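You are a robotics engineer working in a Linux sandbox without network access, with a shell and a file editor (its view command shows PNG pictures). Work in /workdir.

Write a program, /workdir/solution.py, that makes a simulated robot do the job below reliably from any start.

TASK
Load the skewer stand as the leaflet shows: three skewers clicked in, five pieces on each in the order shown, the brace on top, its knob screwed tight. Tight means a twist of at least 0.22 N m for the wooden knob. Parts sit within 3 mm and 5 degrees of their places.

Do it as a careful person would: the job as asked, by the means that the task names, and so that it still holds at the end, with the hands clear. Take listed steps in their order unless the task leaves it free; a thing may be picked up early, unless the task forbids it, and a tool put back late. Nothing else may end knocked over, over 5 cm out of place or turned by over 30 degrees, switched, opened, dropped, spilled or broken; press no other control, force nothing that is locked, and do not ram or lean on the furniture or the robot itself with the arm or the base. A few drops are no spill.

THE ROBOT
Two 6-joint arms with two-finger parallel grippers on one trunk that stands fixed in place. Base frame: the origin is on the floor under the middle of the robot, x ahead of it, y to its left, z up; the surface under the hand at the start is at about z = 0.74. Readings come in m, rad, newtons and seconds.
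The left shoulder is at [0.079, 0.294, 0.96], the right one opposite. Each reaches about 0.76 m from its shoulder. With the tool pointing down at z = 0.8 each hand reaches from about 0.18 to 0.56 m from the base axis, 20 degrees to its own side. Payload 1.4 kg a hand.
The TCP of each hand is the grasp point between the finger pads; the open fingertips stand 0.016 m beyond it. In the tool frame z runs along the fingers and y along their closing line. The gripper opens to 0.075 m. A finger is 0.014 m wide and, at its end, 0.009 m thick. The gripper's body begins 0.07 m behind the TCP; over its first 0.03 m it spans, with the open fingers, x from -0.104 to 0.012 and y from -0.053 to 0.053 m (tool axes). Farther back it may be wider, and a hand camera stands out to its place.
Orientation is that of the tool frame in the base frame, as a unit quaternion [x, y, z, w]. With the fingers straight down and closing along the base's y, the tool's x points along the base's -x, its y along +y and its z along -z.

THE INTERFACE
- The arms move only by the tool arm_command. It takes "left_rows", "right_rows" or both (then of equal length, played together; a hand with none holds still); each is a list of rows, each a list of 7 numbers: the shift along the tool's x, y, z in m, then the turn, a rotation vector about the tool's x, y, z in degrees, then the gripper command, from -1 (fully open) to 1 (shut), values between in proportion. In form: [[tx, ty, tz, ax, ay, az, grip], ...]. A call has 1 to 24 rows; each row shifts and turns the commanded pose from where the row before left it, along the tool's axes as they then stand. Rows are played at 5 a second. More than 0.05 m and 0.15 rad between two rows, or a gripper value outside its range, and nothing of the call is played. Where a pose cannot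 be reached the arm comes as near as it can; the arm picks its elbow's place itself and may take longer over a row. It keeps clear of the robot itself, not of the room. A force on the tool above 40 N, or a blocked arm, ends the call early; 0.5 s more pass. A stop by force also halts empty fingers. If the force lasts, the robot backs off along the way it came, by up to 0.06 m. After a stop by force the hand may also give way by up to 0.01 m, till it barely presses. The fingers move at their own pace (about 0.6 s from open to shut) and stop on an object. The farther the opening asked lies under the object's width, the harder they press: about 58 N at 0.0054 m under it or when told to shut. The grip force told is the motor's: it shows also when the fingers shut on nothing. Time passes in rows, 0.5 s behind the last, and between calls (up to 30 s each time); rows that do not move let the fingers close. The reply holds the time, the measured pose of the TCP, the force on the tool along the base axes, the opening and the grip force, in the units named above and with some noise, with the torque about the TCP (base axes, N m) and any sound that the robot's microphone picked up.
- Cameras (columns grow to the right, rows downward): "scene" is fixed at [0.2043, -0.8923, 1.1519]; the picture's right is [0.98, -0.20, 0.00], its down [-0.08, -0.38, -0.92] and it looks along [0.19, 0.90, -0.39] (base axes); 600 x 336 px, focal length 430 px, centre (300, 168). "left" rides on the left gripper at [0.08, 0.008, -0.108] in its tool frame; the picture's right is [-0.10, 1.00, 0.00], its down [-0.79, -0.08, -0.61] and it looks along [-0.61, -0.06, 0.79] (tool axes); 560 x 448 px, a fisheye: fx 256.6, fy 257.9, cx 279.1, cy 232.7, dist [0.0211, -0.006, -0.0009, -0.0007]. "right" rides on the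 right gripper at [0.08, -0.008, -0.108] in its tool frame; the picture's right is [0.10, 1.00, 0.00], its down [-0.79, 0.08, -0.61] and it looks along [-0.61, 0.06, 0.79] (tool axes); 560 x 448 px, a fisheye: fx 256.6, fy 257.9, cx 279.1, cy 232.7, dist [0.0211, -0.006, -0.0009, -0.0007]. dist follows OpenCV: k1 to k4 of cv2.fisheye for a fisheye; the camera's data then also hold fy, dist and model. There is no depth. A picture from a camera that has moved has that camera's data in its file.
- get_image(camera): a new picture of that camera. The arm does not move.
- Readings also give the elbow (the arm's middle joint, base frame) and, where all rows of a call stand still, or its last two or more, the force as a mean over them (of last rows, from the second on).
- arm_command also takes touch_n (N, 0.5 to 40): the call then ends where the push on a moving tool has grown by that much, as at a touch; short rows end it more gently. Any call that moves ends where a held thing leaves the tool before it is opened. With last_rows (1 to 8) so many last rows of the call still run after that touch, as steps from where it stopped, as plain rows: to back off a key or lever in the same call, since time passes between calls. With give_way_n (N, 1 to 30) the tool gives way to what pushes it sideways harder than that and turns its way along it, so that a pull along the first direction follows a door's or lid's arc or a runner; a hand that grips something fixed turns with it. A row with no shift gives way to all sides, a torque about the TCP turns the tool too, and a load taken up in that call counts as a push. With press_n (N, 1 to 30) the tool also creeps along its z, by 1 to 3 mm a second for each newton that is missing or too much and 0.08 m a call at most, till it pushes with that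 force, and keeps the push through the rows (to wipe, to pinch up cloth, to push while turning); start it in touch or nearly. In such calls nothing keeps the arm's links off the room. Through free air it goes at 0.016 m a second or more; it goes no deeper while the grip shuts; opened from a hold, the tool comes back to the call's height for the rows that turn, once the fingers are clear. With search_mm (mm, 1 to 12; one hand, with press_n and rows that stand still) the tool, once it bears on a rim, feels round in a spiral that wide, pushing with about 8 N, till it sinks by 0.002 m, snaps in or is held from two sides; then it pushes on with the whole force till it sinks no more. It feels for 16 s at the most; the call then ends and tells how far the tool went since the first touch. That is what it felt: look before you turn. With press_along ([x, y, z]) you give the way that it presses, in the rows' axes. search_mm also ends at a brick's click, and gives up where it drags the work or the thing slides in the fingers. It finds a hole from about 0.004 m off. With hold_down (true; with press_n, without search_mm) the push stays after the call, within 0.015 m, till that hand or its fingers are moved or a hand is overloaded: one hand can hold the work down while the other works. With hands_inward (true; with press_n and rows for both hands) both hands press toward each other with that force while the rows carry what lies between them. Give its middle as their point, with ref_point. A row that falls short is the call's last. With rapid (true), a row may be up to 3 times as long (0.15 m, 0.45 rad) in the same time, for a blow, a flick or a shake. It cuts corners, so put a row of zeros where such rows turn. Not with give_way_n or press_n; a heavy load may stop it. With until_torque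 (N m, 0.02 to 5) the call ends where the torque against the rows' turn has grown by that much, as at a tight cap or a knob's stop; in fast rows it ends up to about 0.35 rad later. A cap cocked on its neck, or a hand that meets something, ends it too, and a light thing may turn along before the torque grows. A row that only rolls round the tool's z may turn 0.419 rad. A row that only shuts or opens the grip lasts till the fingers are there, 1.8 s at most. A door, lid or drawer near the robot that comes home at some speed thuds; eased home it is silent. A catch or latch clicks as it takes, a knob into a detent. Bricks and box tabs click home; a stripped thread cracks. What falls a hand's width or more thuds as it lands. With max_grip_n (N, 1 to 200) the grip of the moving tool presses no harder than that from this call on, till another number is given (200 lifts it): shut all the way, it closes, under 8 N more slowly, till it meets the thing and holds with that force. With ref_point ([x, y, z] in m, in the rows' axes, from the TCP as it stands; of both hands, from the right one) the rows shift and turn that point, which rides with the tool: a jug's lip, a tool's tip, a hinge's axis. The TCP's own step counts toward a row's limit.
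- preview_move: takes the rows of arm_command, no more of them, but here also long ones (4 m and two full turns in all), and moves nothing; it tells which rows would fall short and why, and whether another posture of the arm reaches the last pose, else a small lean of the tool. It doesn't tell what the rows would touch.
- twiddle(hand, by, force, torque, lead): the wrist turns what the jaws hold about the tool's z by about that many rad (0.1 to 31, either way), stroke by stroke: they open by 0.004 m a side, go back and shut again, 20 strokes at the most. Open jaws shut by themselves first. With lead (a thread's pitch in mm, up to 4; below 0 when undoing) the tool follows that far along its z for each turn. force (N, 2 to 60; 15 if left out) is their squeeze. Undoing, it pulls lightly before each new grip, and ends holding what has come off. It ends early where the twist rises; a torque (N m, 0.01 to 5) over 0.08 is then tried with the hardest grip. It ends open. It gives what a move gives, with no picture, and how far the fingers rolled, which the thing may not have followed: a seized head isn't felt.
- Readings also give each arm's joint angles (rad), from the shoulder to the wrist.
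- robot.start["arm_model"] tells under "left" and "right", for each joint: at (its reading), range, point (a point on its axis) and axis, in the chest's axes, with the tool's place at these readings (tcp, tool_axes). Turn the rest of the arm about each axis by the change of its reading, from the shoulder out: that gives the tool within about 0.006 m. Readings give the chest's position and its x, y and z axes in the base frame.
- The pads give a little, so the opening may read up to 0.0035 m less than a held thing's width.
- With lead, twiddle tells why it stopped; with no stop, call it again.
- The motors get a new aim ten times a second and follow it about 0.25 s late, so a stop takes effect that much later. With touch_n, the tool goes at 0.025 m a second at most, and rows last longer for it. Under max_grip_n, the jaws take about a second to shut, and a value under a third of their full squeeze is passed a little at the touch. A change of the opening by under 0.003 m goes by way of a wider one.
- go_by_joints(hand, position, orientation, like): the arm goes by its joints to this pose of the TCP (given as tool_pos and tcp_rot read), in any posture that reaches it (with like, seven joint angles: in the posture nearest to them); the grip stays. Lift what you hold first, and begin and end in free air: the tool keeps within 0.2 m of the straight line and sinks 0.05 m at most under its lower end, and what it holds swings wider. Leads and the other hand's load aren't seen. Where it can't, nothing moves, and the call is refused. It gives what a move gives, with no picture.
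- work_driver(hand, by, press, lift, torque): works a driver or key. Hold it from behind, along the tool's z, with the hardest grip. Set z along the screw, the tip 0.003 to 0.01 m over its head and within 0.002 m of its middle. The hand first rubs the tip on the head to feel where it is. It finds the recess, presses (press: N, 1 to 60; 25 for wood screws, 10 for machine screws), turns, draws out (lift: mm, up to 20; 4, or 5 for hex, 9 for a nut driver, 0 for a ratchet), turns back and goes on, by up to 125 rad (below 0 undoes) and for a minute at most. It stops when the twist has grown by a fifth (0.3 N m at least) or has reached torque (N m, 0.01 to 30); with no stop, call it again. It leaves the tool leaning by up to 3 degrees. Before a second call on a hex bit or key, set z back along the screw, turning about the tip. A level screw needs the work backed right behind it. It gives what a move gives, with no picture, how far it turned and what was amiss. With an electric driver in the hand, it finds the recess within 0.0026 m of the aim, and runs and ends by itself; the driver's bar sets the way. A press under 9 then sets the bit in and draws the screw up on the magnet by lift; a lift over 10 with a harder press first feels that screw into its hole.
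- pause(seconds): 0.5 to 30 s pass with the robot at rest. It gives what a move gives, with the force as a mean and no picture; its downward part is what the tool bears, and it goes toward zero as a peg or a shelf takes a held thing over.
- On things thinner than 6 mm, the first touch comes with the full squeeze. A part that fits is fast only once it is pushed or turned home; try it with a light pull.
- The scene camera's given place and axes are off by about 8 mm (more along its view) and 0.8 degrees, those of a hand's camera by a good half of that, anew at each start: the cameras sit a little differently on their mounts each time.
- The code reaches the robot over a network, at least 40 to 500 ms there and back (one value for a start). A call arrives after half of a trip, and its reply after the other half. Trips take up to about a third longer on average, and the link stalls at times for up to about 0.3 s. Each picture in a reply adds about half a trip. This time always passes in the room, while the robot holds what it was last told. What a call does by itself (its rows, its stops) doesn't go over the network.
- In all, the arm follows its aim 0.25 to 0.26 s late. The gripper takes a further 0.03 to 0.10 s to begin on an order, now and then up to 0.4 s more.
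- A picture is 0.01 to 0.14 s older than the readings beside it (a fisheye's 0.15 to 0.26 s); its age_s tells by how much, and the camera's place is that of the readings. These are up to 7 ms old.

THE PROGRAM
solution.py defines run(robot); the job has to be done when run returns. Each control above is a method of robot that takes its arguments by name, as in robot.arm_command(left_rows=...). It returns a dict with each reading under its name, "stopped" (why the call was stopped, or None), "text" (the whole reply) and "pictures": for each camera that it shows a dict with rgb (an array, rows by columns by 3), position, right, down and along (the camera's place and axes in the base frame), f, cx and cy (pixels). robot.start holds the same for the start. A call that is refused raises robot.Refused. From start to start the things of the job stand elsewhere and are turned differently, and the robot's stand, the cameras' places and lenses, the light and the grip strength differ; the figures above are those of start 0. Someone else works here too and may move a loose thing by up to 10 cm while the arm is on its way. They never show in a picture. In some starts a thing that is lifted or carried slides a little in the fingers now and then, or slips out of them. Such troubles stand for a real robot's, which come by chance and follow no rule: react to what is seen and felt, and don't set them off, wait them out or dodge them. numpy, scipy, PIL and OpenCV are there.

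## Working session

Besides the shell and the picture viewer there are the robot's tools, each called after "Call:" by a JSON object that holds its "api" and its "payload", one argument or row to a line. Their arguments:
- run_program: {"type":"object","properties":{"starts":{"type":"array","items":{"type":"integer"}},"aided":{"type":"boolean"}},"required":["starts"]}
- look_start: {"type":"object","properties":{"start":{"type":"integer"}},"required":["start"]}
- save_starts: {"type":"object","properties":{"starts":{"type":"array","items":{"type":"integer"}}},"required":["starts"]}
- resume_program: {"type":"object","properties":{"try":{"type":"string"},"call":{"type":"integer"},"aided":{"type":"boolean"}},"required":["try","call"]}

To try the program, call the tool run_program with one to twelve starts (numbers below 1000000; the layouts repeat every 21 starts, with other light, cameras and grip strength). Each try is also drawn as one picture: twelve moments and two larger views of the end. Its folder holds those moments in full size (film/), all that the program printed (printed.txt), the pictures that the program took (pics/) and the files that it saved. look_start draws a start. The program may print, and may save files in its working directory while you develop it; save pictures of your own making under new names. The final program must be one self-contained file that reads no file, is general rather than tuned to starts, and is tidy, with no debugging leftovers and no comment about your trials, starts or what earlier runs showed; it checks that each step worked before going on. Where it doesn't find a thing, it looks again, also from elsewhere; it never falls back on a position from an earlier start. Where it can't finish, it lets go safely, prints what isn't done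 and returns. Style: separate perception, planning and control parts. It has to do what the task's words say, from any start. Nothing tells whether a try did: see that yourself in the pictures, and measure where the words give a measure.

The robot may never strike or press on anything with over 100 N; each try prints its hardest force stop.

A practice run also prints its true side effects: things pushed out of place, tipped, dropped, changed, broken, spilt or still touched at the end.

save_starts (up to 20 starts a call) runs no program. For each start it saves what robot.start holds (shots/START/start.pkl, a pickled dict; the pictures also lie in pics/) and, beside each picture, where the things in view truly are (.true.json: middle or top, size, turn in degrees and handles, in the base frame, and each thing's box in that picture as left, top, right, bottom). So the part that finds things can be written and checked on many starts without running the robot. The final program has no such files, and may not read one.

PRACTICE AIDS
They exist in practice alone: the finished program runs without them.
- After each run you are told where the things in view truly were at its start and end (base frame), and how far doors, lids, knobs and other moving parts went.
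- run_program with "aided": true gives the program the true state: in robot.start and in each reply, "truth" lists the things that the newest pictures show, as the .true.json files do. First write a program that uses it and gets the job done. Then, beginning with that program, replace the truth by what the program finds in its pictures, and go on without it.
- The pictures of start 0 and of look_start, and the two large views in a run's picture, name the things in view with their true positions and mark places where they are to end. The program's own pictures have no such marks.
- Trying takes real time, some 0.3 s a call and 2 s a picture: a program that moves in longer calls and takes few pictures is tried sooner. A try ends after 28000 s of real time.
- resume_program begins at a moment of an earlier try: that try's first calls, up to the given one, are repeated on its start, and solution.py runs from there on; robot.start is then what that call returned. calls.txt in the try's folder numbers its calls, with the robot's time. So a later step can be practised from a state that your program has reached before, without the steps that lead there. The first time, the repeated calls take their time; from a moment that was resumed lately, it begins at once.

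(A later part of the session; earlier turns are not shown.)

View /workdir/runs/051_start1017/film.png

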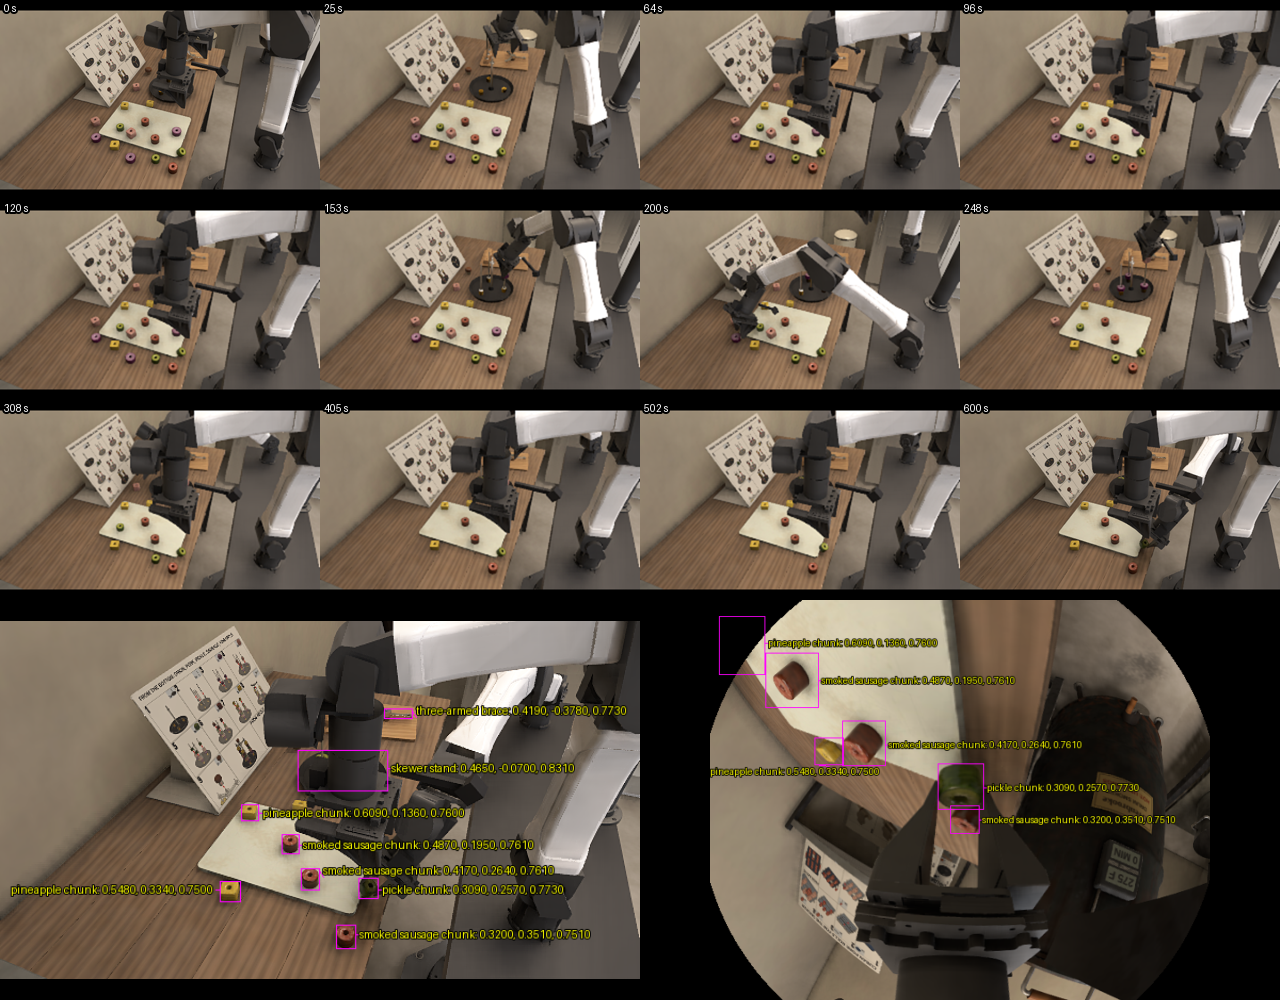

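View /workdir/runs/051_start1022/film.png

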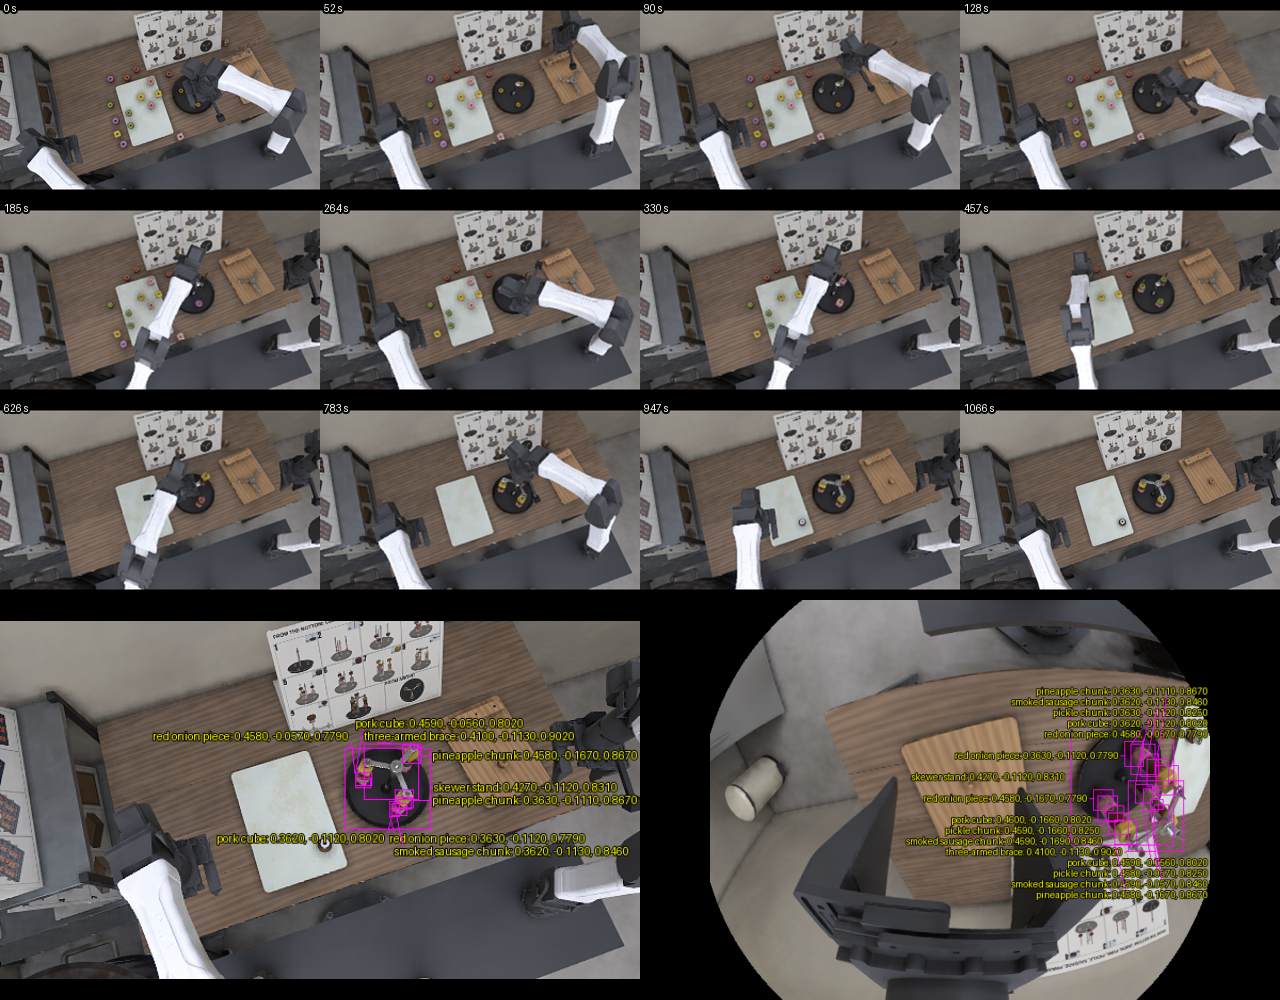

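```bash
cd /workdir/dev; cat m7_job.py
```

```text
# ======================================================================================
# The job
# ======================================================================================

# Hand, place, azimuth and tilt (degrees) of the poses from which the table is surveyed.
LOOKOUTS = [("left", 0.28, 0.26, 1.0, -10, 0), ("right", 0.30, -0.40, 0.99, 0, 0), ("right", 0.44, -0.34, 0.98, 20, 12),
            ("right", 0.42, -0.12, 0.99, 45, 15), ("right", 0.30, -0.17, 1.0, 15, 0), ("right", 0.27, -0.27, 0.90, 35, 10),
            ("right", 0.27, -0.42, 0.99, -15, 0), ("left", 0.46, 0.22, 0.98, -10, 15), ("left", 0.48, 0.20, 0.87, -30, 25),
            ("left", 0.31, 0.14, 0.87, -40, 12), ("left", 0.30, 0.10, 0.99, -40, 10), ("left", 0.40, 0.0, 0.99, -45, 22)]
# Changes of the joint angles by which further rounds see the table from elsewhere.
VARIATIONS = np.array([[0, 0, 0, 0, 0, 0], [0.12, -0.05, 0, -0.2, 0, 0.15], [-0.12, -0.1, -0.1, 0.1, 0, -0.15]])
PARKS = {"left": Pose([0.28, 0.36, 0.99], leaning(0.0, 0.0)), "right": Pose([0.27, -0.42, 0.99], leaning(-15 * DEG, 0.0))}

# How a kind is handled: the grip force, how exactly it is aimed, how far aside it is tried next,
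# the force that counts as a touch, and how far beyond its place it is pushed.
Handling = collections.namedtuple("Handling", "grip tolerance aside touch push")
HANDLING = {**{kind: Handling(25, 1.2 * MM, 3 * MM, 9, 0) for kind in PIECES},
            SKEWER: Handling(200, 0.8 * MM, 2.5 * MM, 15, 15 * MM),
            BRACE: Handling(200, 0.6 * MM, 1.2 * MM, 8, 5 * MM),
            KNOB: Handling(200, 0.6 * MM, 1.6 * MM, 8, 4 * MM)}
CLEARANCE = 7 * MM
PITCH = 1.25 * MM
TIGHT = 0.33
PATIENCE = 30
# What the fits raise when a picture shows nothing of what they expect.
MISREADINGS = (ValueError, IndexError, ArithmeticError, cv2.error)


class Setback(Exception):
    """A step that didn't work and has to be begun anew."""


class Surprise(Setback):
    """A setback after which the whole table has to be looked over again."""


class Job:
    def __init__(self, robot):
        readings = dict(robot.start)
        self.robot = robot  #DEV
        self.hands = {side: Hand(robot, side, readings) for side in ("left", "right")}
        self.kins = {side: hand.kin for side, hand in self.hands.items()}
        self.lookouts = [(self.hands[side], self.kins[side].inverse(Pose(place, leaning(azimuth * DEG, tilt * DEG)))[0])
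                         for side, *place, azimuth, tilt in LOOKOUTS]
        self.variations = itertools.cycle(VARIATIONS)
        self.scene, self.tight, self.knocks, self.blanks = None, False, 0, 0

    # ---- The steps in their order ----

    def work(self):
        self.survey()
        self.load_stand()

    def load_stand(self):
        tries = collections.Counter()
        while not self.tight:
            kind = self.scene.next_kind or KNOB
            tries[kind] += 1
            if tries[kind] > PATIENCE:
                raise Setback(f"no headway with the {kind.name}")
            if self.blanks > len(VARIATIONS):
                raise Setback(f"no {kind.name} is to be had")
            if self.knocks > 2:
                raise Setback("something unseen is in the way")
            try:
                self.advance()
            except Setback as setback:
                print(f"Setback with the {kind.name}: {setback}")
                self.recover(isinstance(setback, Surprise))
            except MISREADINGS as fault:
                import traceback; traceback.print_exc()  #DEV
                print(f"Lost track of the {kind.name}: {fault}")
                self.recover(True)

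    def advance(self):
        """Moves one thing, as a rule onto the stand; when all are there, tightens the knob."""
        scene, kind = self.scene, self.scene.next_kind
        hand = next((hand for hand in self.hands.values() if hand.load), None)
        transfer = homing(self.kins, {side: hand.kin for side, hand in self.hands.items() if not hand.load}, scene)
        if transfer:
            self.carry_stand(self.hands[transfer.side], transfer)
        elif hand:
            hand.retries += 1
            again = hand.load.kind is SKEWER and hand.retries % 3
            self.bring(hand, open_goals(scene, kind) if again else table_goals(scene, hand.load.kind))
        elif kind is None:
            self.tighten()
        else:
            transfer = next_transfer(self.kins, scene, kind)
            self.blanks = 0 if transfer else self.blanks + 1
            if transfer is None:
                raise Surprise("there is no way to take it" if scene.of_kind(kind) else "it isn't to be seen")
            print('[%d %.0fs]' % (self.robot.n, self.hands['left'].readings['clock']), transfer.thing.kind.name, transfer.side, transfer.thing.pose.p / MM, 'to', transfer.end.p / MM, 'cost %.2f' % transfer.cost, 'tilt %.0f hold %.0f' % (angle_between(transfer.grasp.axis, -UP) / DEG, np.arcsin(-transfer.hold.R[2, 0]) / DEG))  #DEV
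            self.pick(self.hands[transfer.side], transfer)
            self.bring(self.hands[transfer.side], [transfer.goal])

    def recover(self, look_round):
        """Gets the hands clear after a setback, and forgets a load that has gone."""
        for hand in self.hands.values():
            if hand.load and not hand.grips(hand.load.kind):
                hand.load, look_round = None, True
            for _ in range(6):
                if min(Obstacles(self.scene).arm_gaps(hand.kin, hand.q, hand.spheres())) < 0.01:
                    hand.line(hand.tool.shifted(0.025 * UP), touch_n=15)
        if look_round:
            self.search()

    def finish(self):
        """Puts down whatever is still held and takes the hands away."""
        for hand in [*self.hands.values()] * 3:
            with contextlib.suppress(Setback, *MISREADINGS):
                if hand.load and hand.grips(hand.load.kind):
                    self.bring(hand, table_goals(self.scene, hand.load.kind))
            with contextlib.suppress(Setback):
                self.park(hand)

    def not_done(self):
        if self.scene is None:
            return ["everything"]
        lacking = [f"{self.scene.lacking(kind)} x {kind.name}" for kind in WANTED if self.scene.lacking(kind)]
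        return lacking + ["tightening the knob"] * (not self.tight)

    # ---- Looking ----

    def survey(self):
        """Looks the table over with both hands, and from that finds the cameras' and the arms' errors and the scene."""
        for rounds_left, variation in zip((2, 1, 0), VARIATIONS):
            views = []
            for hand, posture in self.lookouts:
                hand.kin.error = 0 * hand.kin.error
                hand.through([posture + variation / 3])
                views.append(hand.look())
            for hand in self.hands.values():
                own = [view for view in views if view.kin is hand.kin]
                hand.mount = fit_mount(own)
                for view in own:
                    view.remount(hand.mount)
            stand, boards, steady = calibrate(views)
            if len(boards) == len(BOARD_SIZES) and (steady or not rounds_left):
                self.scene = Scene(views, stand, boards)
                print('survey', self.robot.n, 'stand', stand.p / MM, {k.name: len(self.scene.of_kind(k)) for k in WANTED})  #DEV
                return
        raise Setback("the stand and the boards weren't found")

    def search(self):
        """Looks the table over again, each time from other places, and finds the stand and all loose things anew."""
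        views, variation = [], next(self.variations)
        for hand, posture in sorted(self.lookouts, key=lambda lookout: lookout[0].side):
            with contextlib.suppress(Setback):
                hand.opening = hand.opening if hand.load else hand.WIDEST
                self.travel(hand, self.clear_posture(hand, posture + variation))
                self.robot.tag = 'search'  #DEV
                views.append(hand.past_the_load(hand.look()))
        if views:
            self.scene.renew(views)
        print('search', self.robot.n, len(views), {k.name: len(self.scene.of_kind(k)) for k in WANTED})  #DEV

    def clear_posture(self, hand, posture):
        """The posture, or one a little higher at which the hand is well clear of everything."""
        postures, room = hand.kin.readings_for(hand.kin.true_pose(posture).shifted(np.outer([0, 0.03, 0.06], UP)))
        clear = (room > 0.03) & (np.min(Obstacles(self.scene).arm_gaps(hand.kin, postures, hand.spheres()), 0) > 0.025)
        if not clear.any():
            raise Setback("there is no room to look from there")
        return postures[clear.argmax()]

    def see_stand(self, hand, view):
        stand = self.scene.stand_in(hand.past_the_load(view))
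        if stand is None:
            raise Surprise("the stand doesn't show as it should")
        return stand

    def see_load(self, hand, view):
        """Updates how the load sits in the jaws."""
        self.check(hand)
        fit = fit_in_hand(self.scene.past_the_post(view, hand.foot) if hand.load.kind is SKEWER else view, hand.load)
        print('    in hand', (view.tool.inverse().point(fit.pose.p) - hand.load.taken.p) / MM, fit.x[3:] / DEG, 'agree %.2f' % fit.agreement)  #DEV
        if fit.agreement > (0.5 if hand.load.kind is SKEWER else 0.25):
            hand.load.pose = view.tool.inverse() @ fit.pose

    # ---- Moving ----

    def check(self, hand, stopped=None):
        if hand.load and not hand.grips(hand.load.kind):
            raise Surprise("it slipped out of the jaws")
        if stopped and "passed its limit" in stopped:
            self.knocks += 1
            raise Surprise(stopped)
        if stopped:
            raise (Surprise if stopped == LEANT else Setback)(stopped)

    def move(self, hand, posture):
        for margin in (0.028, 0.016, 0.008):
            way = route(hand.kin, hand.q, posture, Obstacles(self.scene), hand.spheres(), margin)
            if way is not None:
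                return self.check(hand, hand.through(way, 1.5 * margin))
        raise Setback("no free way")

    def park(self, hand):
        if norm(hand.tool.p - PARKS[hand.side].p) > 0.03:
            self.move(hand, hand.kin.readings_for(PARKS[hand.side])[0])

    def travel(self, hand, posture):
        """Moves a hand through free air, with the other one out of the way."""
        for other in self.hands.values():
            if other is not hand:
                self.park(other)
        self.move(hand, posture)

    # ---- Taking ----

    def pick(self, hand, transfer):
        scene, thing, kind = self.scene, transfer.thing, transfer.thing.kind
        thing.pose = kind.like(thing.pose, transfer.grasp @ transfer.hold.inverse())
        hold = thing.pose.inverse() @ transfer.grasp
        hand.opening = kind.opening
        scene.tried.append(transfer.grasp)
        self.travel(hand, hand.kin.readings_for(backed_off(transfer.grasp, HOVER))[0])
        self.robot.tag = 'hover ' + kind.name  #DEV
        view = hand.look()
        scene.update(view)
        seen = thing in scene.loose and scene.examine(view, thing)
        if thing not in scene.loose:
            raise Setback("it isn't where it was")
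        grasp = thing.pose @ hold
        moved = norm(grasp.p - transfer.grasp.p) > 0.015 or angle_between(grasp.axis, transfer.grasp.axis) > 15 * DEG
        if moved or np.isinf(grasping(hand.kin, Obstacles(scene, [thing]), kind, grasp[None], -LEAST)[0]):
            raise Setback("it lies otherwise than it seemed")
        seen = self.reach(hand, Thing(kind, seen), hold)
        held = hand.tool.inverse() @ seen
        hand.jaws(0, max_grip_n=HANDLING[kind].grip)
        print('    gap %.1f' % (hand.gap / MM), 'held', (held.p - hold.inverse().p) / MM)  #DEV
        if not hand.grips(kind):
            hand.jaws(kind.opening)
            hand.line(backed_off(hand.tool, HOVER))
            raise Setback("the jaws missed it")
        hand.load, hand.retries = Load(kind, squared(kind, held, hand.gap), bumped=not thing.in_holder), 0
        scene.loose.remove(thing)
        self.check(hand, hand.line(hand.tool.shifted(LIFT * UP)))

    def reach(self, hand, thing, hold):
        """Brings the open jaws round a thing, and returns its pose as seen from there.

        If they are stopped, it tries once more with their wide side farther from the table.
        """
        for hold in (hold, hold @ Pose([3 * MM, 0, 0])):
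            grasp = thing.pose @ hold
            self.check(hand, hand.line(backed_off(grasp, 0.022)))
            hand.centre(grasp)
            hand.close_in(grasp)
            landed = hand.read("contact_force")[2] > 4
            slack = np.array([6, 6, 12] if thing.fallen else [4, 6, 9 if landed and thing.kind in PIECES else 6]) * MM
            self.robot.tag = 'at ' + thing.kind.name  #DEV
            thing = Thing(thing.kind, self.scene.between_jaws(hand.look(), thing))
            grasp = thing.pose @ hold
            print('    short', hand.short_of(grasp) / MM, hand.read('contact_force'))  #DEV
            if thing.kind in PIECES and abs(hand.short_of(grasp)).max() < 2.5 * MM:
                return thing.pose
            if hand.short_of(grasp)[2] < slack[2] + 3 * MM:
                hand.centre(grasp)
                if abs(hand.short_of(grasp)[2]) > 3 * MM and not (landed and thing.fallen):
                    hand.close_in(grasp)
                    hand.centre(grasp)
                if np.all(abs(hand.short_of(grasp)) < slack):
                    return thing.pose
        hand.line(backed_off(hand.tool, HOVER))
        raise Setback("the jaws don't get round it")

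    def carry_stand(self, hand, transfer):
        """Lifts the stand by its stud and sets it down at the transfer's end."""
        print('[%d] carry stand' % self.robot.n, hand.side, self.scene.stand.p / MM, 'to', transfer.end.p / MM, 'turn %.0f' % (turn_vector(transfer.end.R @ self.scene.stand.R.T)[2] / DEG), 'cost %.2f' % transfer.cost, 'tilt %.0f' % (angle_between(transfer.grasp.axis, -UP) / DEG))  #DEV
        hand.opening = STUD.opening
        self.scene.tried.append(transfer.grasp)
        self.travel(hand, hand.kin.readings_for(backed_off(transfer.grasp, HOVER))[0])
        self.robot.tag = 'hover stud'  #DEV
        stand = self.see_stand(hand, hand.look())
        hand.line(stand @ transfer.hold, touch_n=12)
        hand.centre(stand @ transfer.hold)
        hand.jaws(0, max_grip_n=200)
        print('    gap %.1f' % (hand.gap / MM), 'err', (hand.tool.p - (stand @ transfer.hold).p) / MM, hand.read('contact_force'))  #DEV
        if hand.grips(STUD):
            carry = transfer.end @ self.scene.stand.inverse()
            first, last = hand.tool, carry @ hand.tool
            for stop in (first.shifted(LIFT * UP), last.shifted(LIFT * UP), last):
                hand.line(stop, touching=True)
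                print('    carried', (hand.tool.p - stop.p) / MM, hand.read('contact_force'), 'gap %.1f' % (hand.gap / MM))  #DEV
            self.scene = self.scene.with_stand_at(transfer.end)
        hand.jaws(STUD.opening)
        hand.line(backed_off(hand.tool, 0.04))
        self.search()

    # ---- Placing ----

    def bring(self, hand, goals):
        """Takes the load to the best of the goals and leaves it there."""
        kind, obstacles, hold = hand.load.kind, Obstacles(self.scene), hand.load.pose.inverse()
        for least in (LEAST, -2 * LEAST):
            options = [(*(column[0] for column in placing(hand.kin, obstacles, kind, hold[None], goal, least)), goal)
                       for goal in goals]
            first, last, cost, goal = min(options, key=lambda option: option[2], default=(None, None, np.inf, None))
            if np.isfinite(cost):
                break
        else:
            raise Setback("it can't be put there as it is held")
        self.travel(hand, hand.kin.readings_for(first @ hold)[0])
        if goal.seat is None:
            self.set_down(hand, last)
        else:
            self.fit_on(hand, goal, (last.p - (self.scene.stand @ goal.seat).p)[2])

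    def let_go(self, hand):
        kind, hand.load = hand.load.kind, None
        hand.jaws(kind.opening)
        self.check(hand, hand.line(backed_off(hand.tool, 0.04)))

    def set_down(self, hand, pose):
        kind = hand.load.kind
        self.robot.tag = 'set down ' + kind.name  #DEV
        self.see_load(hand, hand.look())
        for _ in range(2):
            if (hand.tool @ hand.load.pose).p[2] > pose.p[2] + 4 * MM:
                hand.line(pose.shifted(-3 * MM * UP) @ hand.load.pose.inverse(), touching=True, touch_n=8)
        self.check(hand)
        print('    set down', ((hand.tool @ hand.load.pose).p - pose.p) / MM)  #DEV
        self.scene.loose.append(Thing(kind, rested(kind, pose)))
        self.let_go(hand)

    def align(self, hand, goal, aside):
        """Sets the load's foot over its mate, or by aside (away from the camera, to its right) off it; returns where."""
        kind = hand.load.kind
        tolerance = HANDLING[kind].tolerance
        for _ in range(5):
            self.robot.tag = 'over ' + kind.name  #DEV
            view = hand.look()
            self.see_load(hand, view)
            if kind not in PIECES and hand.load.askew:
                hand.load = Load(kind, hand.load.pose, bumped=True)
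                raise Setback("it sits askew in the jaws")
            seat = self.see_stand(hand, view) @ goal.seat
            ahead = unit((hand.foot - view.pose.p) * [1, 1, 0])
            mouth = seat.point((goal.mouth - goal.seat.p[2]) * UP) + aside @ [ahead, np.cross(ahead, UP)]
            pose, miss = hand.tool @ hand.load.pose, mouth - hand.foot_at(hand.dipped(mouth[2]))
            yaw = bearing(seat.R[:, 0]) if kind is BRACE else None
            print('    miss', miss[:2] / MM, 'height %.1f lean %.1f' % ((hand.foot - mouth)[2] / MM, angle_between(pose.axis, UP) / DEG))  #DEV
            lean = angle_between(pose.axis, UP) > (5 if kind in PIECES else 3) * DEG
            if lean or hand.foot[2] - mouth[2] > 16 * MM or norm(miss[:2]) > 7 * MM:
                if hand.foot[2] < mouth[2] + 2 * MM:
                    hand.line(hand.tool.shifted((mouth[2] + CLEARANCE - hand.foot[2]) * UP))
                R = turn_onto(pose.axis, UP) @ pose.R
                R = R if yaw is None else about(2, wrap(yaw - bearing(R[:, 0]), kind.symmetry)) @ R
                self.check(hand, hand.line(Pose(mouth + CLEARANCE * UP - kind.foot, R) @ hand.load.pose.inverse()))
                hand.aim_at(mouth, 2 * tolerance, yaw)
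            else:
                hand.aim_at(mouth, tolerance, yaw)
                if norm(miss[:2]) < 4 * tolerance:
                    break
        return mouth

    def fit_on(self, hand, goal, rise):
        """Puts the load on its mate, lets go of it at rise above its seat, and sees that it is there."""
        scene, kind = self.scene, hand.load.kind
        depth = goal.mouth - goal.seat.p[2] - kind.foot[2] - rise
        for aside in np.array([(0, 0), (0, 0), (1, 0), (-1, 0), (0, 1), (0, -1), (2, 0), (-2, 0)]) * HANDLING[kind].aside:
            mouth = self.align(hand, goal, aside)
            entered = self.enter(hand, mouth, depth)
            self.check(hand)
            if entered:
                break
            hand.load = Load(kind, hand.load.pose, bumped=True)
            hand.relax()
            hand.line(hand.tool.shifted((mouth[2] + CLEARANCE + 3 * MM - hand.foot[2]) * UP))
        else:
            raise Setback("it doesn't go on")
        thing = Thing(kind, goal.seat.shifted(rise * UP * (kind is KNOB)))
        scene.fitted.append(thing)
        hand.heard = ""
        self.let_go(hand)
        self.robot.tag = 'done ' + kind.name  #DEV
        if "pop" in hand.heard or not scene.shows(hand.look(), thing):
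            scene.fitted.remove(thing)
            if not kind.skin:
                scene.loose.append(Thing(kind, scene.stand @ thing.pose))
            raise Surprise("it didn't stay in its place")

    def enter(self, hand, mouth, depth):
        """Lowers the load onto its mate; returns whether it went on. Friction in the arm may feign a touch."""
        kind, handling = hand.load.kind, HANDLING[hand.load.kind]
        hand.heard = ""
        hand.dip(mouth[2] - 6 * MM, touching=True)
        print('    dipped %.1f' % ((mouth[2] - hand.foot[2]) / MM), 'off', (hand.foot - mouth)[:2] / MM, 'F', hand.read('contact_force'))  #DEV
        if kind is KNOB:
            return self.start_thread(hand, mouth)
        if kind is SKEWER and hand.foot[2] > mouth[2] and hand.read("contact_force")[2] > 3.5:
            return False
        reached = -np.inf
        for _ in range(4):
            before, force = reached, handling.touch * (1.7 if reached > 7 * MM else 1)
            reached = hand.lower(mouth, depth + handling.push, force)
            if self.is_home(hand, reached - depth) or reached < before + 1.5 * MM:
                break
        threaded = kind in PIECES and reached > kind.height + 4 * MM
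        return (threaded or self.is_home(hand, reached - depth)) and norm((hand.foot - mouth)[:2]) < 0.01

    @staticmethod
    def is_home(hand, beyond):
        if hand.load.kind is SKEWER:
            return "snap" in hand.heard or "click" in hand.heard
        return beyond > (-8 * MM if hand.load.kind in PIECES else -3.5 * MM)

    def start_thread(self, hand, mouth):
        """Turns the knob under a light push; returns whether it has sunk onto the stud."""
        before, tool = hand.foot[2], hand.tool.shifted(mouth - (LEAD_IN + 3 * MM) * UP - hand.foot)
        hand.spin(tool, mouth, -110 * DEG, touching=True)
        after = hand.foot[2]
        print('    thread: below mouth %.1f then %.1f' % ((mouth[2] - before) / MM, (mouth[2] - after) / MM), hand.read('contact_force'))  #DEV
        if mouth[2] - after > (3 * MM if before - after > 3.5 * MM else 4.5 * MM):
            return True
        hand.relax()
        stopped = hand.line(hand.tool.shifted(0.012 * UP), touching=True)
        print('    pulled %.1f' % ((hand.foot[2] - after) / MM), hand.read('contact_force'))  #DEV
        if hand.foot[2] - after < 4.5 * MM and not stopped:
            hand.line(hand.tool.shifted(-MM * UP), touching=True)
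            return True
        hand.spin(hand.tool, mouth, 110 * DEG)
        return False

    # ---- Tightening ----

    def tighten(self):
        """Screws the knob down stroke by stroke, and measures the twist that it bears."""
        scene, knob = self.scene, self.scene.fitted[-1]
        planned = (scene.stand @ knob.pose).p
        stroke = best_stroke(self.kins, scene, planned)
        if stroke is None:
            raise Setback("no hand can turn it")
        hand, first, angle = self.hands[stroke[0]], *stroke[1:]
        hand.opening = KNOB.opening
        self.travel(hand, hand.kin.readings_for(first.shifted(0.02 * UP))[0])
        self.robot.tag = 'tighten'  #DEV
        view = hand.look()
        centre = (self.see_stand(hand, view) @ knob.pose).p
        first = first.shifted(centre - planned)
        print('[%d] tighten' % self.robot.n, hand.side, 'angle %.2f tilt %.0f' % (angle, angle_between(first.axis, -UP) / DEG), centre / MM)  #DEV
        self.check(hand, hand.line(first))
        for _ in range(int(44 / angle) + 1):
            hand.jaws(0, max_grip_n=200)
            if not hand.grips(KNOB):
                scene.fitted.remove(knob)
                break
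            sink = np.clip(knob.pose.p[2] + KNOB.foot[2] - BRACE_TOP, 0, PITCH * angle / (2 * np.pi))
            stopped = hand.spin(first, centre, -angle, sink, touching=True, until_torque=0.3)
            print('    stroke', (hand.tool.p - TABLE * UP) / MM, 'F', hand.read('contact_force'), 'M', hand.read('moment'))  #DEV
            first, knob.pose = first.shifted(-sink * UP), knob.pose.shifted(-sink * UP)
            self.tight = bool(stopped) and hand.wind_up(centre, TIGHT) > TIGHT
            if self.tight:
                hand.spin(hand.tool, centre, 0.005)
                break
            hand.jaws(KNOB.opening)
            back = (bearing(first.R[:, 1]) - bearing(hand.tool.R[:, 1]) + 0.3) % (2 * np.pi) - 0.3
            hand.spin(Pose(centre, about(2, -back)) @ first.shifted(-centre), centre, back, stride=0.04)
        hand.jaws(KNOB.opening)
        hand.line(hand.tool.shifted(0.025 * UP))
        self.robot.tag = 'tight'  #DEV
        hand.look()  #DEV
        if not self.tight:
            raise (Surprise if scene.lacking(KNOB) else Setback)("it doesn't get tight")


def run(robot):
    job = Job(robot)
    try:
        job.work()
    except (Setback, robot.Refused, *MISREADINGS) as trouble:
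        import traceback; traceback.print_exc()  #DEV
        print(f"Giving up: {trouble}")
    if job.scene:
        job.finish()
    print("Not done: " + ", ".join(job.not_done()) if job.not_done() else "The stand is loaded and its knob is tight.")
```

```bash
cd /workdir/dev; cat m6_arm.py
```

```text
# ======================================================================================
# Control
# ======================================================================================

LEANT = "leant on something"


class Arm:
    """Drives one arm along joint paths, making up for the friction in its joints.

    The joints' commanded angles can't be read: aim is an estimate of them, and doubt its variance.
    """

    DEAD_BAND = np.array([5, 11, 11, 7, 7, 6]) * 1e-3
    WIDEST = 0.075

    def __init__(self, robot, side, readings):
        self.robot, self.side, self.readings = robot, side, readings
        self.kin = Kinematics(readings["arm_model"][side], np.array(readings["chest position"], float))
        self.aim, self.doubt = self.q, np.full(6, 0.005 ** 2)
        self.opening = self.WIDEST
        self.heard = ""

    def read(self, name):
        return np.array(self.readings[f"{self.side}_{name}"], float)

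    @property
    def q(self):
        return self.read("joint angles")[self.kin.joints]

    @property
    def gap(self):
        return float(self.read("finger_gap"))

    def send(self, steps, **options):
        """Plays steps (shift and turn in the tool's axes) with the present opening; returns why it was stopped, or None."""
        grip, rows = float(np.clip(1 - 2 * self.opening / self.WIDEST, -1, 1)), []
        for shift, spin in np.reshape(steps, (-1, 2, 3)):
            count = 1 + int(max(norm(shift) / 0.049, norm(spin) / 0.148))
            rows += [[*map(float, np.r_[turn(-spin * i / count) @ shift, spin / DEG] / count), grip] for i in range(count)]
        for first in range(0, len(rows), 24):
            reply = self.robot.arm_command(**{self.side + "_rows": rows[first:first + 24]}, **options)
            self.readings.update(reply)
            self.heard += " ".join(line for line in reply["text"].splitlines() if line.startswith("heard"))
            for line in reply["text"].splitlines():  #DEV
                if not line.startswith(('left_', 'right_', 'chest', 'left j', 'right j', 'clock', 'stops so far', 'taken')): print('    >', self.robot.n, line[:110])  #DEV
            stopped = reply["stopped"] or next((words for words in (LEANT, "out of reach") if words in reply["text"]), None)
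            if stopped:
                return stopped
        return None

    def jaws(self, opening, **options):
        self.opening = opening
        self.send(np.zeros(6), **options)

    def relax(self):
        """Stops pushing."""
        self.follow(self.q[None], touching=True)

    def paced(self, path, stride):
        """The path cut into rows of at most stride, with a gentle start and end."""
        dense = np.vstack([np.linspace(a, b, 20, endpoint=False) for a, b in zip(path, path[1:])] + [path[-1]])
        tool = self.kin.forward(dense)
        swing = norm(turn_vector(np.swapaxes(tool.R[:-1], 1, 2) @ tool.R[1:]))
        bend = abs(np.diff(dense[:, 2])) / np.interp(self.kin.stretch(dense[1:]), [0, 0.25, 1], [0.16, 0.07, 0.025])
        cost = np.r_[0, np.cumsum(np.max([norm(np.diff(tool.p, axis=0)) / stride, swing / 0.12, bend], 0) + 1e-9)]
        count = int(np.ceil(cost[-1] + 1.2)) if cost[-1] > 0.3 else 1
        pace = np.ones(count)
        pace[0], pace[-1] = 0.5, 0.3
        at = np.cumsum(pace) / pace.sum() * cost[-1]
        return np.stack([np.interp(at, cost, joint) for joint in dense.T], 1)

    def follow(self, goals, touching=False, **options):
        """Takes the joint readings through goals, one a row; returns why it was stopped, or None.

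        A joint moves only once its aim leads it by the dead band, so the aims run ahead of the goals.
        A stretched arm strays, so it is checked after fewer rows. A stop leaves the aim at the tool.
        """
        rows = 6 if self.kin.stretch(goals).max() > 0.25 else 22
        for part in np.array_split(goals, -(-len(goals) // rows)):
            at, aims, run = self.q, [self.aim], np.zeros(6)
            lead, short = self.aim - at, abs(part[-1] - at) < 0.02
            for goal in part:
                step = (goal - at) * (abs(goal - at) > 1e-3)
                at, run = at + step, step + run * (np.sign(step) * run >= 0)
                lead = np.sign(run) * np.maximum(0.9 * self.DEAD_BAND, np.sign(run) * lead * short)
                aims.append(at + lead)
            aimed = self.kin.forward(np.array(aims + aims[-1:]))
            steps = aimed[:-1].inverse() @ aimed[1:]
            stopped = self.send(np.hstack([steps.p, turn_vector(steps.R)]), **options)
            if stopped:
                self.aim, self.doubt = self.q, np.full(6, 0.01 ** 2)
                return stopped
            self.aim = aims[-1]
            if not touching:
                self.correct_aim(lead, abs(run) > 0.03)
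        return None

    def correct_aim(self, lead, moved):
        """In free air, a joint that has moved trails its aim by the dead band, and none by much more."""
        surprise = (self.q + lead - self.aim) * moved
        self.doubt = np.maximum(self.doubt + 0.001 ** 2, surprise ** 2 - 0.007 ** 2)
        gain = self.doubt / (self.doubt + 0.004 ** 2) * moved
        limit = 1.3 * self.DEAD_BAND + 0.006
        self.aim, self.doubt = np.clip(self.aim + gain * surprise, self.q - limit, self.q + limit), self.doubt * (1 - gain)


class Hand(Arm):
    """An arm with its camera and its load (a thing with its pose in the tool frame), moved in terms of true poses."""

    def __init__(self, robot, side, readings):
        super().__init__(robot, side, readings)
        tool = Pose(self.read("tool_pos"), Rotation.from_quat(self.read("tcp_rot")).as_matrix())
        self.mount = tool.inverse() @ camera_pose(readings["pictures"][side])
        self.load, self.retries = None, 0

    @property
    def tool(self):
        return self.kin.true_pose(self.q)

    @property
    def foot(self):
        """Where the lowest point on the load's axis is."""
        return self.foot_at(self.q)

    def foot_at(self, q):
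        return (self.kin.true_pose(q) @ self.load.pose).point(self.load.kind.foot)

    def grips(self, kind):
        return max(kind.width - 5 * MM, 0.4 * kind.width) < self.gap < kind.opening - 8 * MM

    def look(self):
        picture = self.robot.get_image(camera=self.side)["pictures"][self.side]
        return View(picture, self.kin, self.q, self.mount, self.gap)

    def past_the_load(self, view):
        """The view without what the jaws hold."""
        parts = self.load.kind.parts if self.load else []
        return view.without([(view.tool @ self.load.pose).points(1.05 * part.body) for part in parts])

    def spheres(self):
        if self.load is None:
            return hand_spheres(max(self.gap, self.opening))
        return np.vstack([hand_spheres(self.gap), carried_spheres(self.load.kind, self.load.pose)])

    def through(self, postures, stride=0.04):
        legs = zip([self.q, *postures], postures)
        return self.follow(np.vstack([self.paced(np.array(leg), stride) for leg in legs]))

    def line(self, goal, stride=0.015, **options):
        """Moves the tool straight toward goal, as far as it reaches; returns why it was stopped, or None."""
        fractions = np.linspace(0, 1, 2 + int(norm(goal.p - self.tool.p) / 0.01))[1:]
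        path, room = self.kin.readings_for(self.tool.toward(goal, fractions))
        path = path[np.minimum.accumulate(room) > 0.01]
        return self.follow(self.paced(np.vstack([self.q, path]), stride), **options) if len(path) else "out of reach"

    def spin(self, tool, centre, angle, sink=0.0, stride=0.02, **options):
        """Takes the tool from the pose tool round the vertical through centre, sinking by sink on the way."""
        share = np.linspace(0, 1, 3 + int(abs(angle) / 0.15))
        poses = Pose(centre - np.outer(share * sink, UP), about(2, share * angle)) @ tool.shifted(-centre)
        path, room = self.kin.readings_for(poses)
        path = path[np.minimum.accumulate(room) > 0.01]
        return self.follow(self.paced(path, stride), **options) if len(path) > 1 else "out of reach"

    def nudge(self, point, axes, shift, twist=0.0):
        """Shifts a point of the tool a little along two axes and twists it, with the wrist alone, as that is most exact."""
        probes = self.kin.true_pose(self.q + np.vstack([np.zeros(6), np.eye(6)[3:] * 1e-4]))
        moved = np.c_[probes.point(point) @ axes[:, :2], turn_vector(probes.R @ probes.R[0].T) @ axes[:, 2]]
        weights = np.array([1, 1, 0.064 if twist else 0.002])
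        step = np.linalg.lstsq((moved[1:] - moved[0]).T * 1e4 * weights[:, None], np.r_[shift, twist] * weights, rcond=None)[0]
        self.follow(np.array([self.q + np.r_[0, 0, 0, step / max(1, abs(step).max() / 0.1)]]))

    def short_of(self, grasp):
        """How far the jaws have yet to go to grasp, in its axes."""
        return (grasp.point(ANCHOR) - self.tool.point(ANCHOR)) @ grasp.R

    def centre(self, grasp):
        """Sets the jaws on the line along which they come in to grasp."""
        for tolerance in (1.5 * MM, 2 * MM, 2.5 * MM):
            if norm(self.short_of(grasp)[:2]) > tolerance:
                self.nudge(ANCHOR, grasp.R, self.short_of(grasp)[:2])

    def close_in(self, grasp):
        """Takes the jaws to grasp, without turning them, or till they touch something."""
        self.line(self.tool.shifted(grasp.R @ self.short_of(grasp)), touch_n=12)

    def dipped(self, height):
        """The posture with the load's foot at height. Where the shoulder alone takes it nearly straight there,
        the other joints are left as they are, since every joint that moves adds to the error."""
        drop, way = self.foot[2] - height, self.foot_at(self.q + np.eye(6)[1] * 0.02) - self.foot
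        if norm(way[:2]) < 0.35 * abs(way[2]):
            return self.q - np.eye(6)[1] * 0.02 * drop / way[2]
        return self.kin.readings_for(self.tool.shifted(-drop * UP))[0]

    def dip(self, height, **options):
        return self.follow(np.linspace(self.q, self.dipped(height), 4)[1:], **options)

    def aim_at(self, mouth, tolerance, yaw=None):
        """Sets the load, a little above mouth, so that a dip takes its foot there, turned to yaw if that matters."""
        for _ in range(6):
            if not 2.5 * MM < self.foot[2] - mouth[2] < 16 * MM:
                self.dip(mouth[2] + 7 * MM)
            miss = (mouth - self.foot_at(self.dipped(mouth[2])))[:2]
            twist = 0.0 if yaw is None else wrap(yaw - bearing((self.tool @ self.load.pose).R[:, 0]), self.load.kind.symmetry)
            print('      aim', miss / MM, 'twist %.1f height %.1f' % (twist / DEG, (self.foot[2] - mouth[2]) / MM))  #DEV
            if norm(miss) < tolerance and abs(twist) < 0.7 * DEG:
                break
            self.nudge(self.load.pose.point(self.load.kind.foot), np.eye(3), miss, twist)

    def lower(self, mouth, depth, force):
        """Lowers the load's foot to depth below mouth, or till it meets the force; returns how deep it got."""
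        self.line(self.tool.shifted(mouth - depth * UP - self.foot), touching=True, touch_n=force)
        print('    lowered %.1f of %.1f' % ((mouth[2] - self.foot[2]) / MM, depth / MM), 'off', (self.foot - mouth)[:2] / MM, 'F', self.read('contact_force'), 'gap %.1f' % (self.gap / MM))  #DEV
        return mouth[2] - self.foot[2]

    def wind_up(self, centre, torque):
        """Twists what the jaws hold clockwise by small steps; returns the torque that it bears, up to about torque."""
        resting = self.read("moment")[2]
        for _ in range(12):
            self.spin(self.tool, centre, -0.017, touching=True)
            print('      twist %.2f' % (self.read("moment")[2] - resting), self.read("moment"), 'az %.1f' % (bearing(self.tool.R[:, 1]) / DEG))  #DEV
            if min(self.read("moment")[2], self.read("moment")[2] - resting) > torque:
                break
        return min(self.read("moment")[2], self.read("moment")[2] - resting)
```

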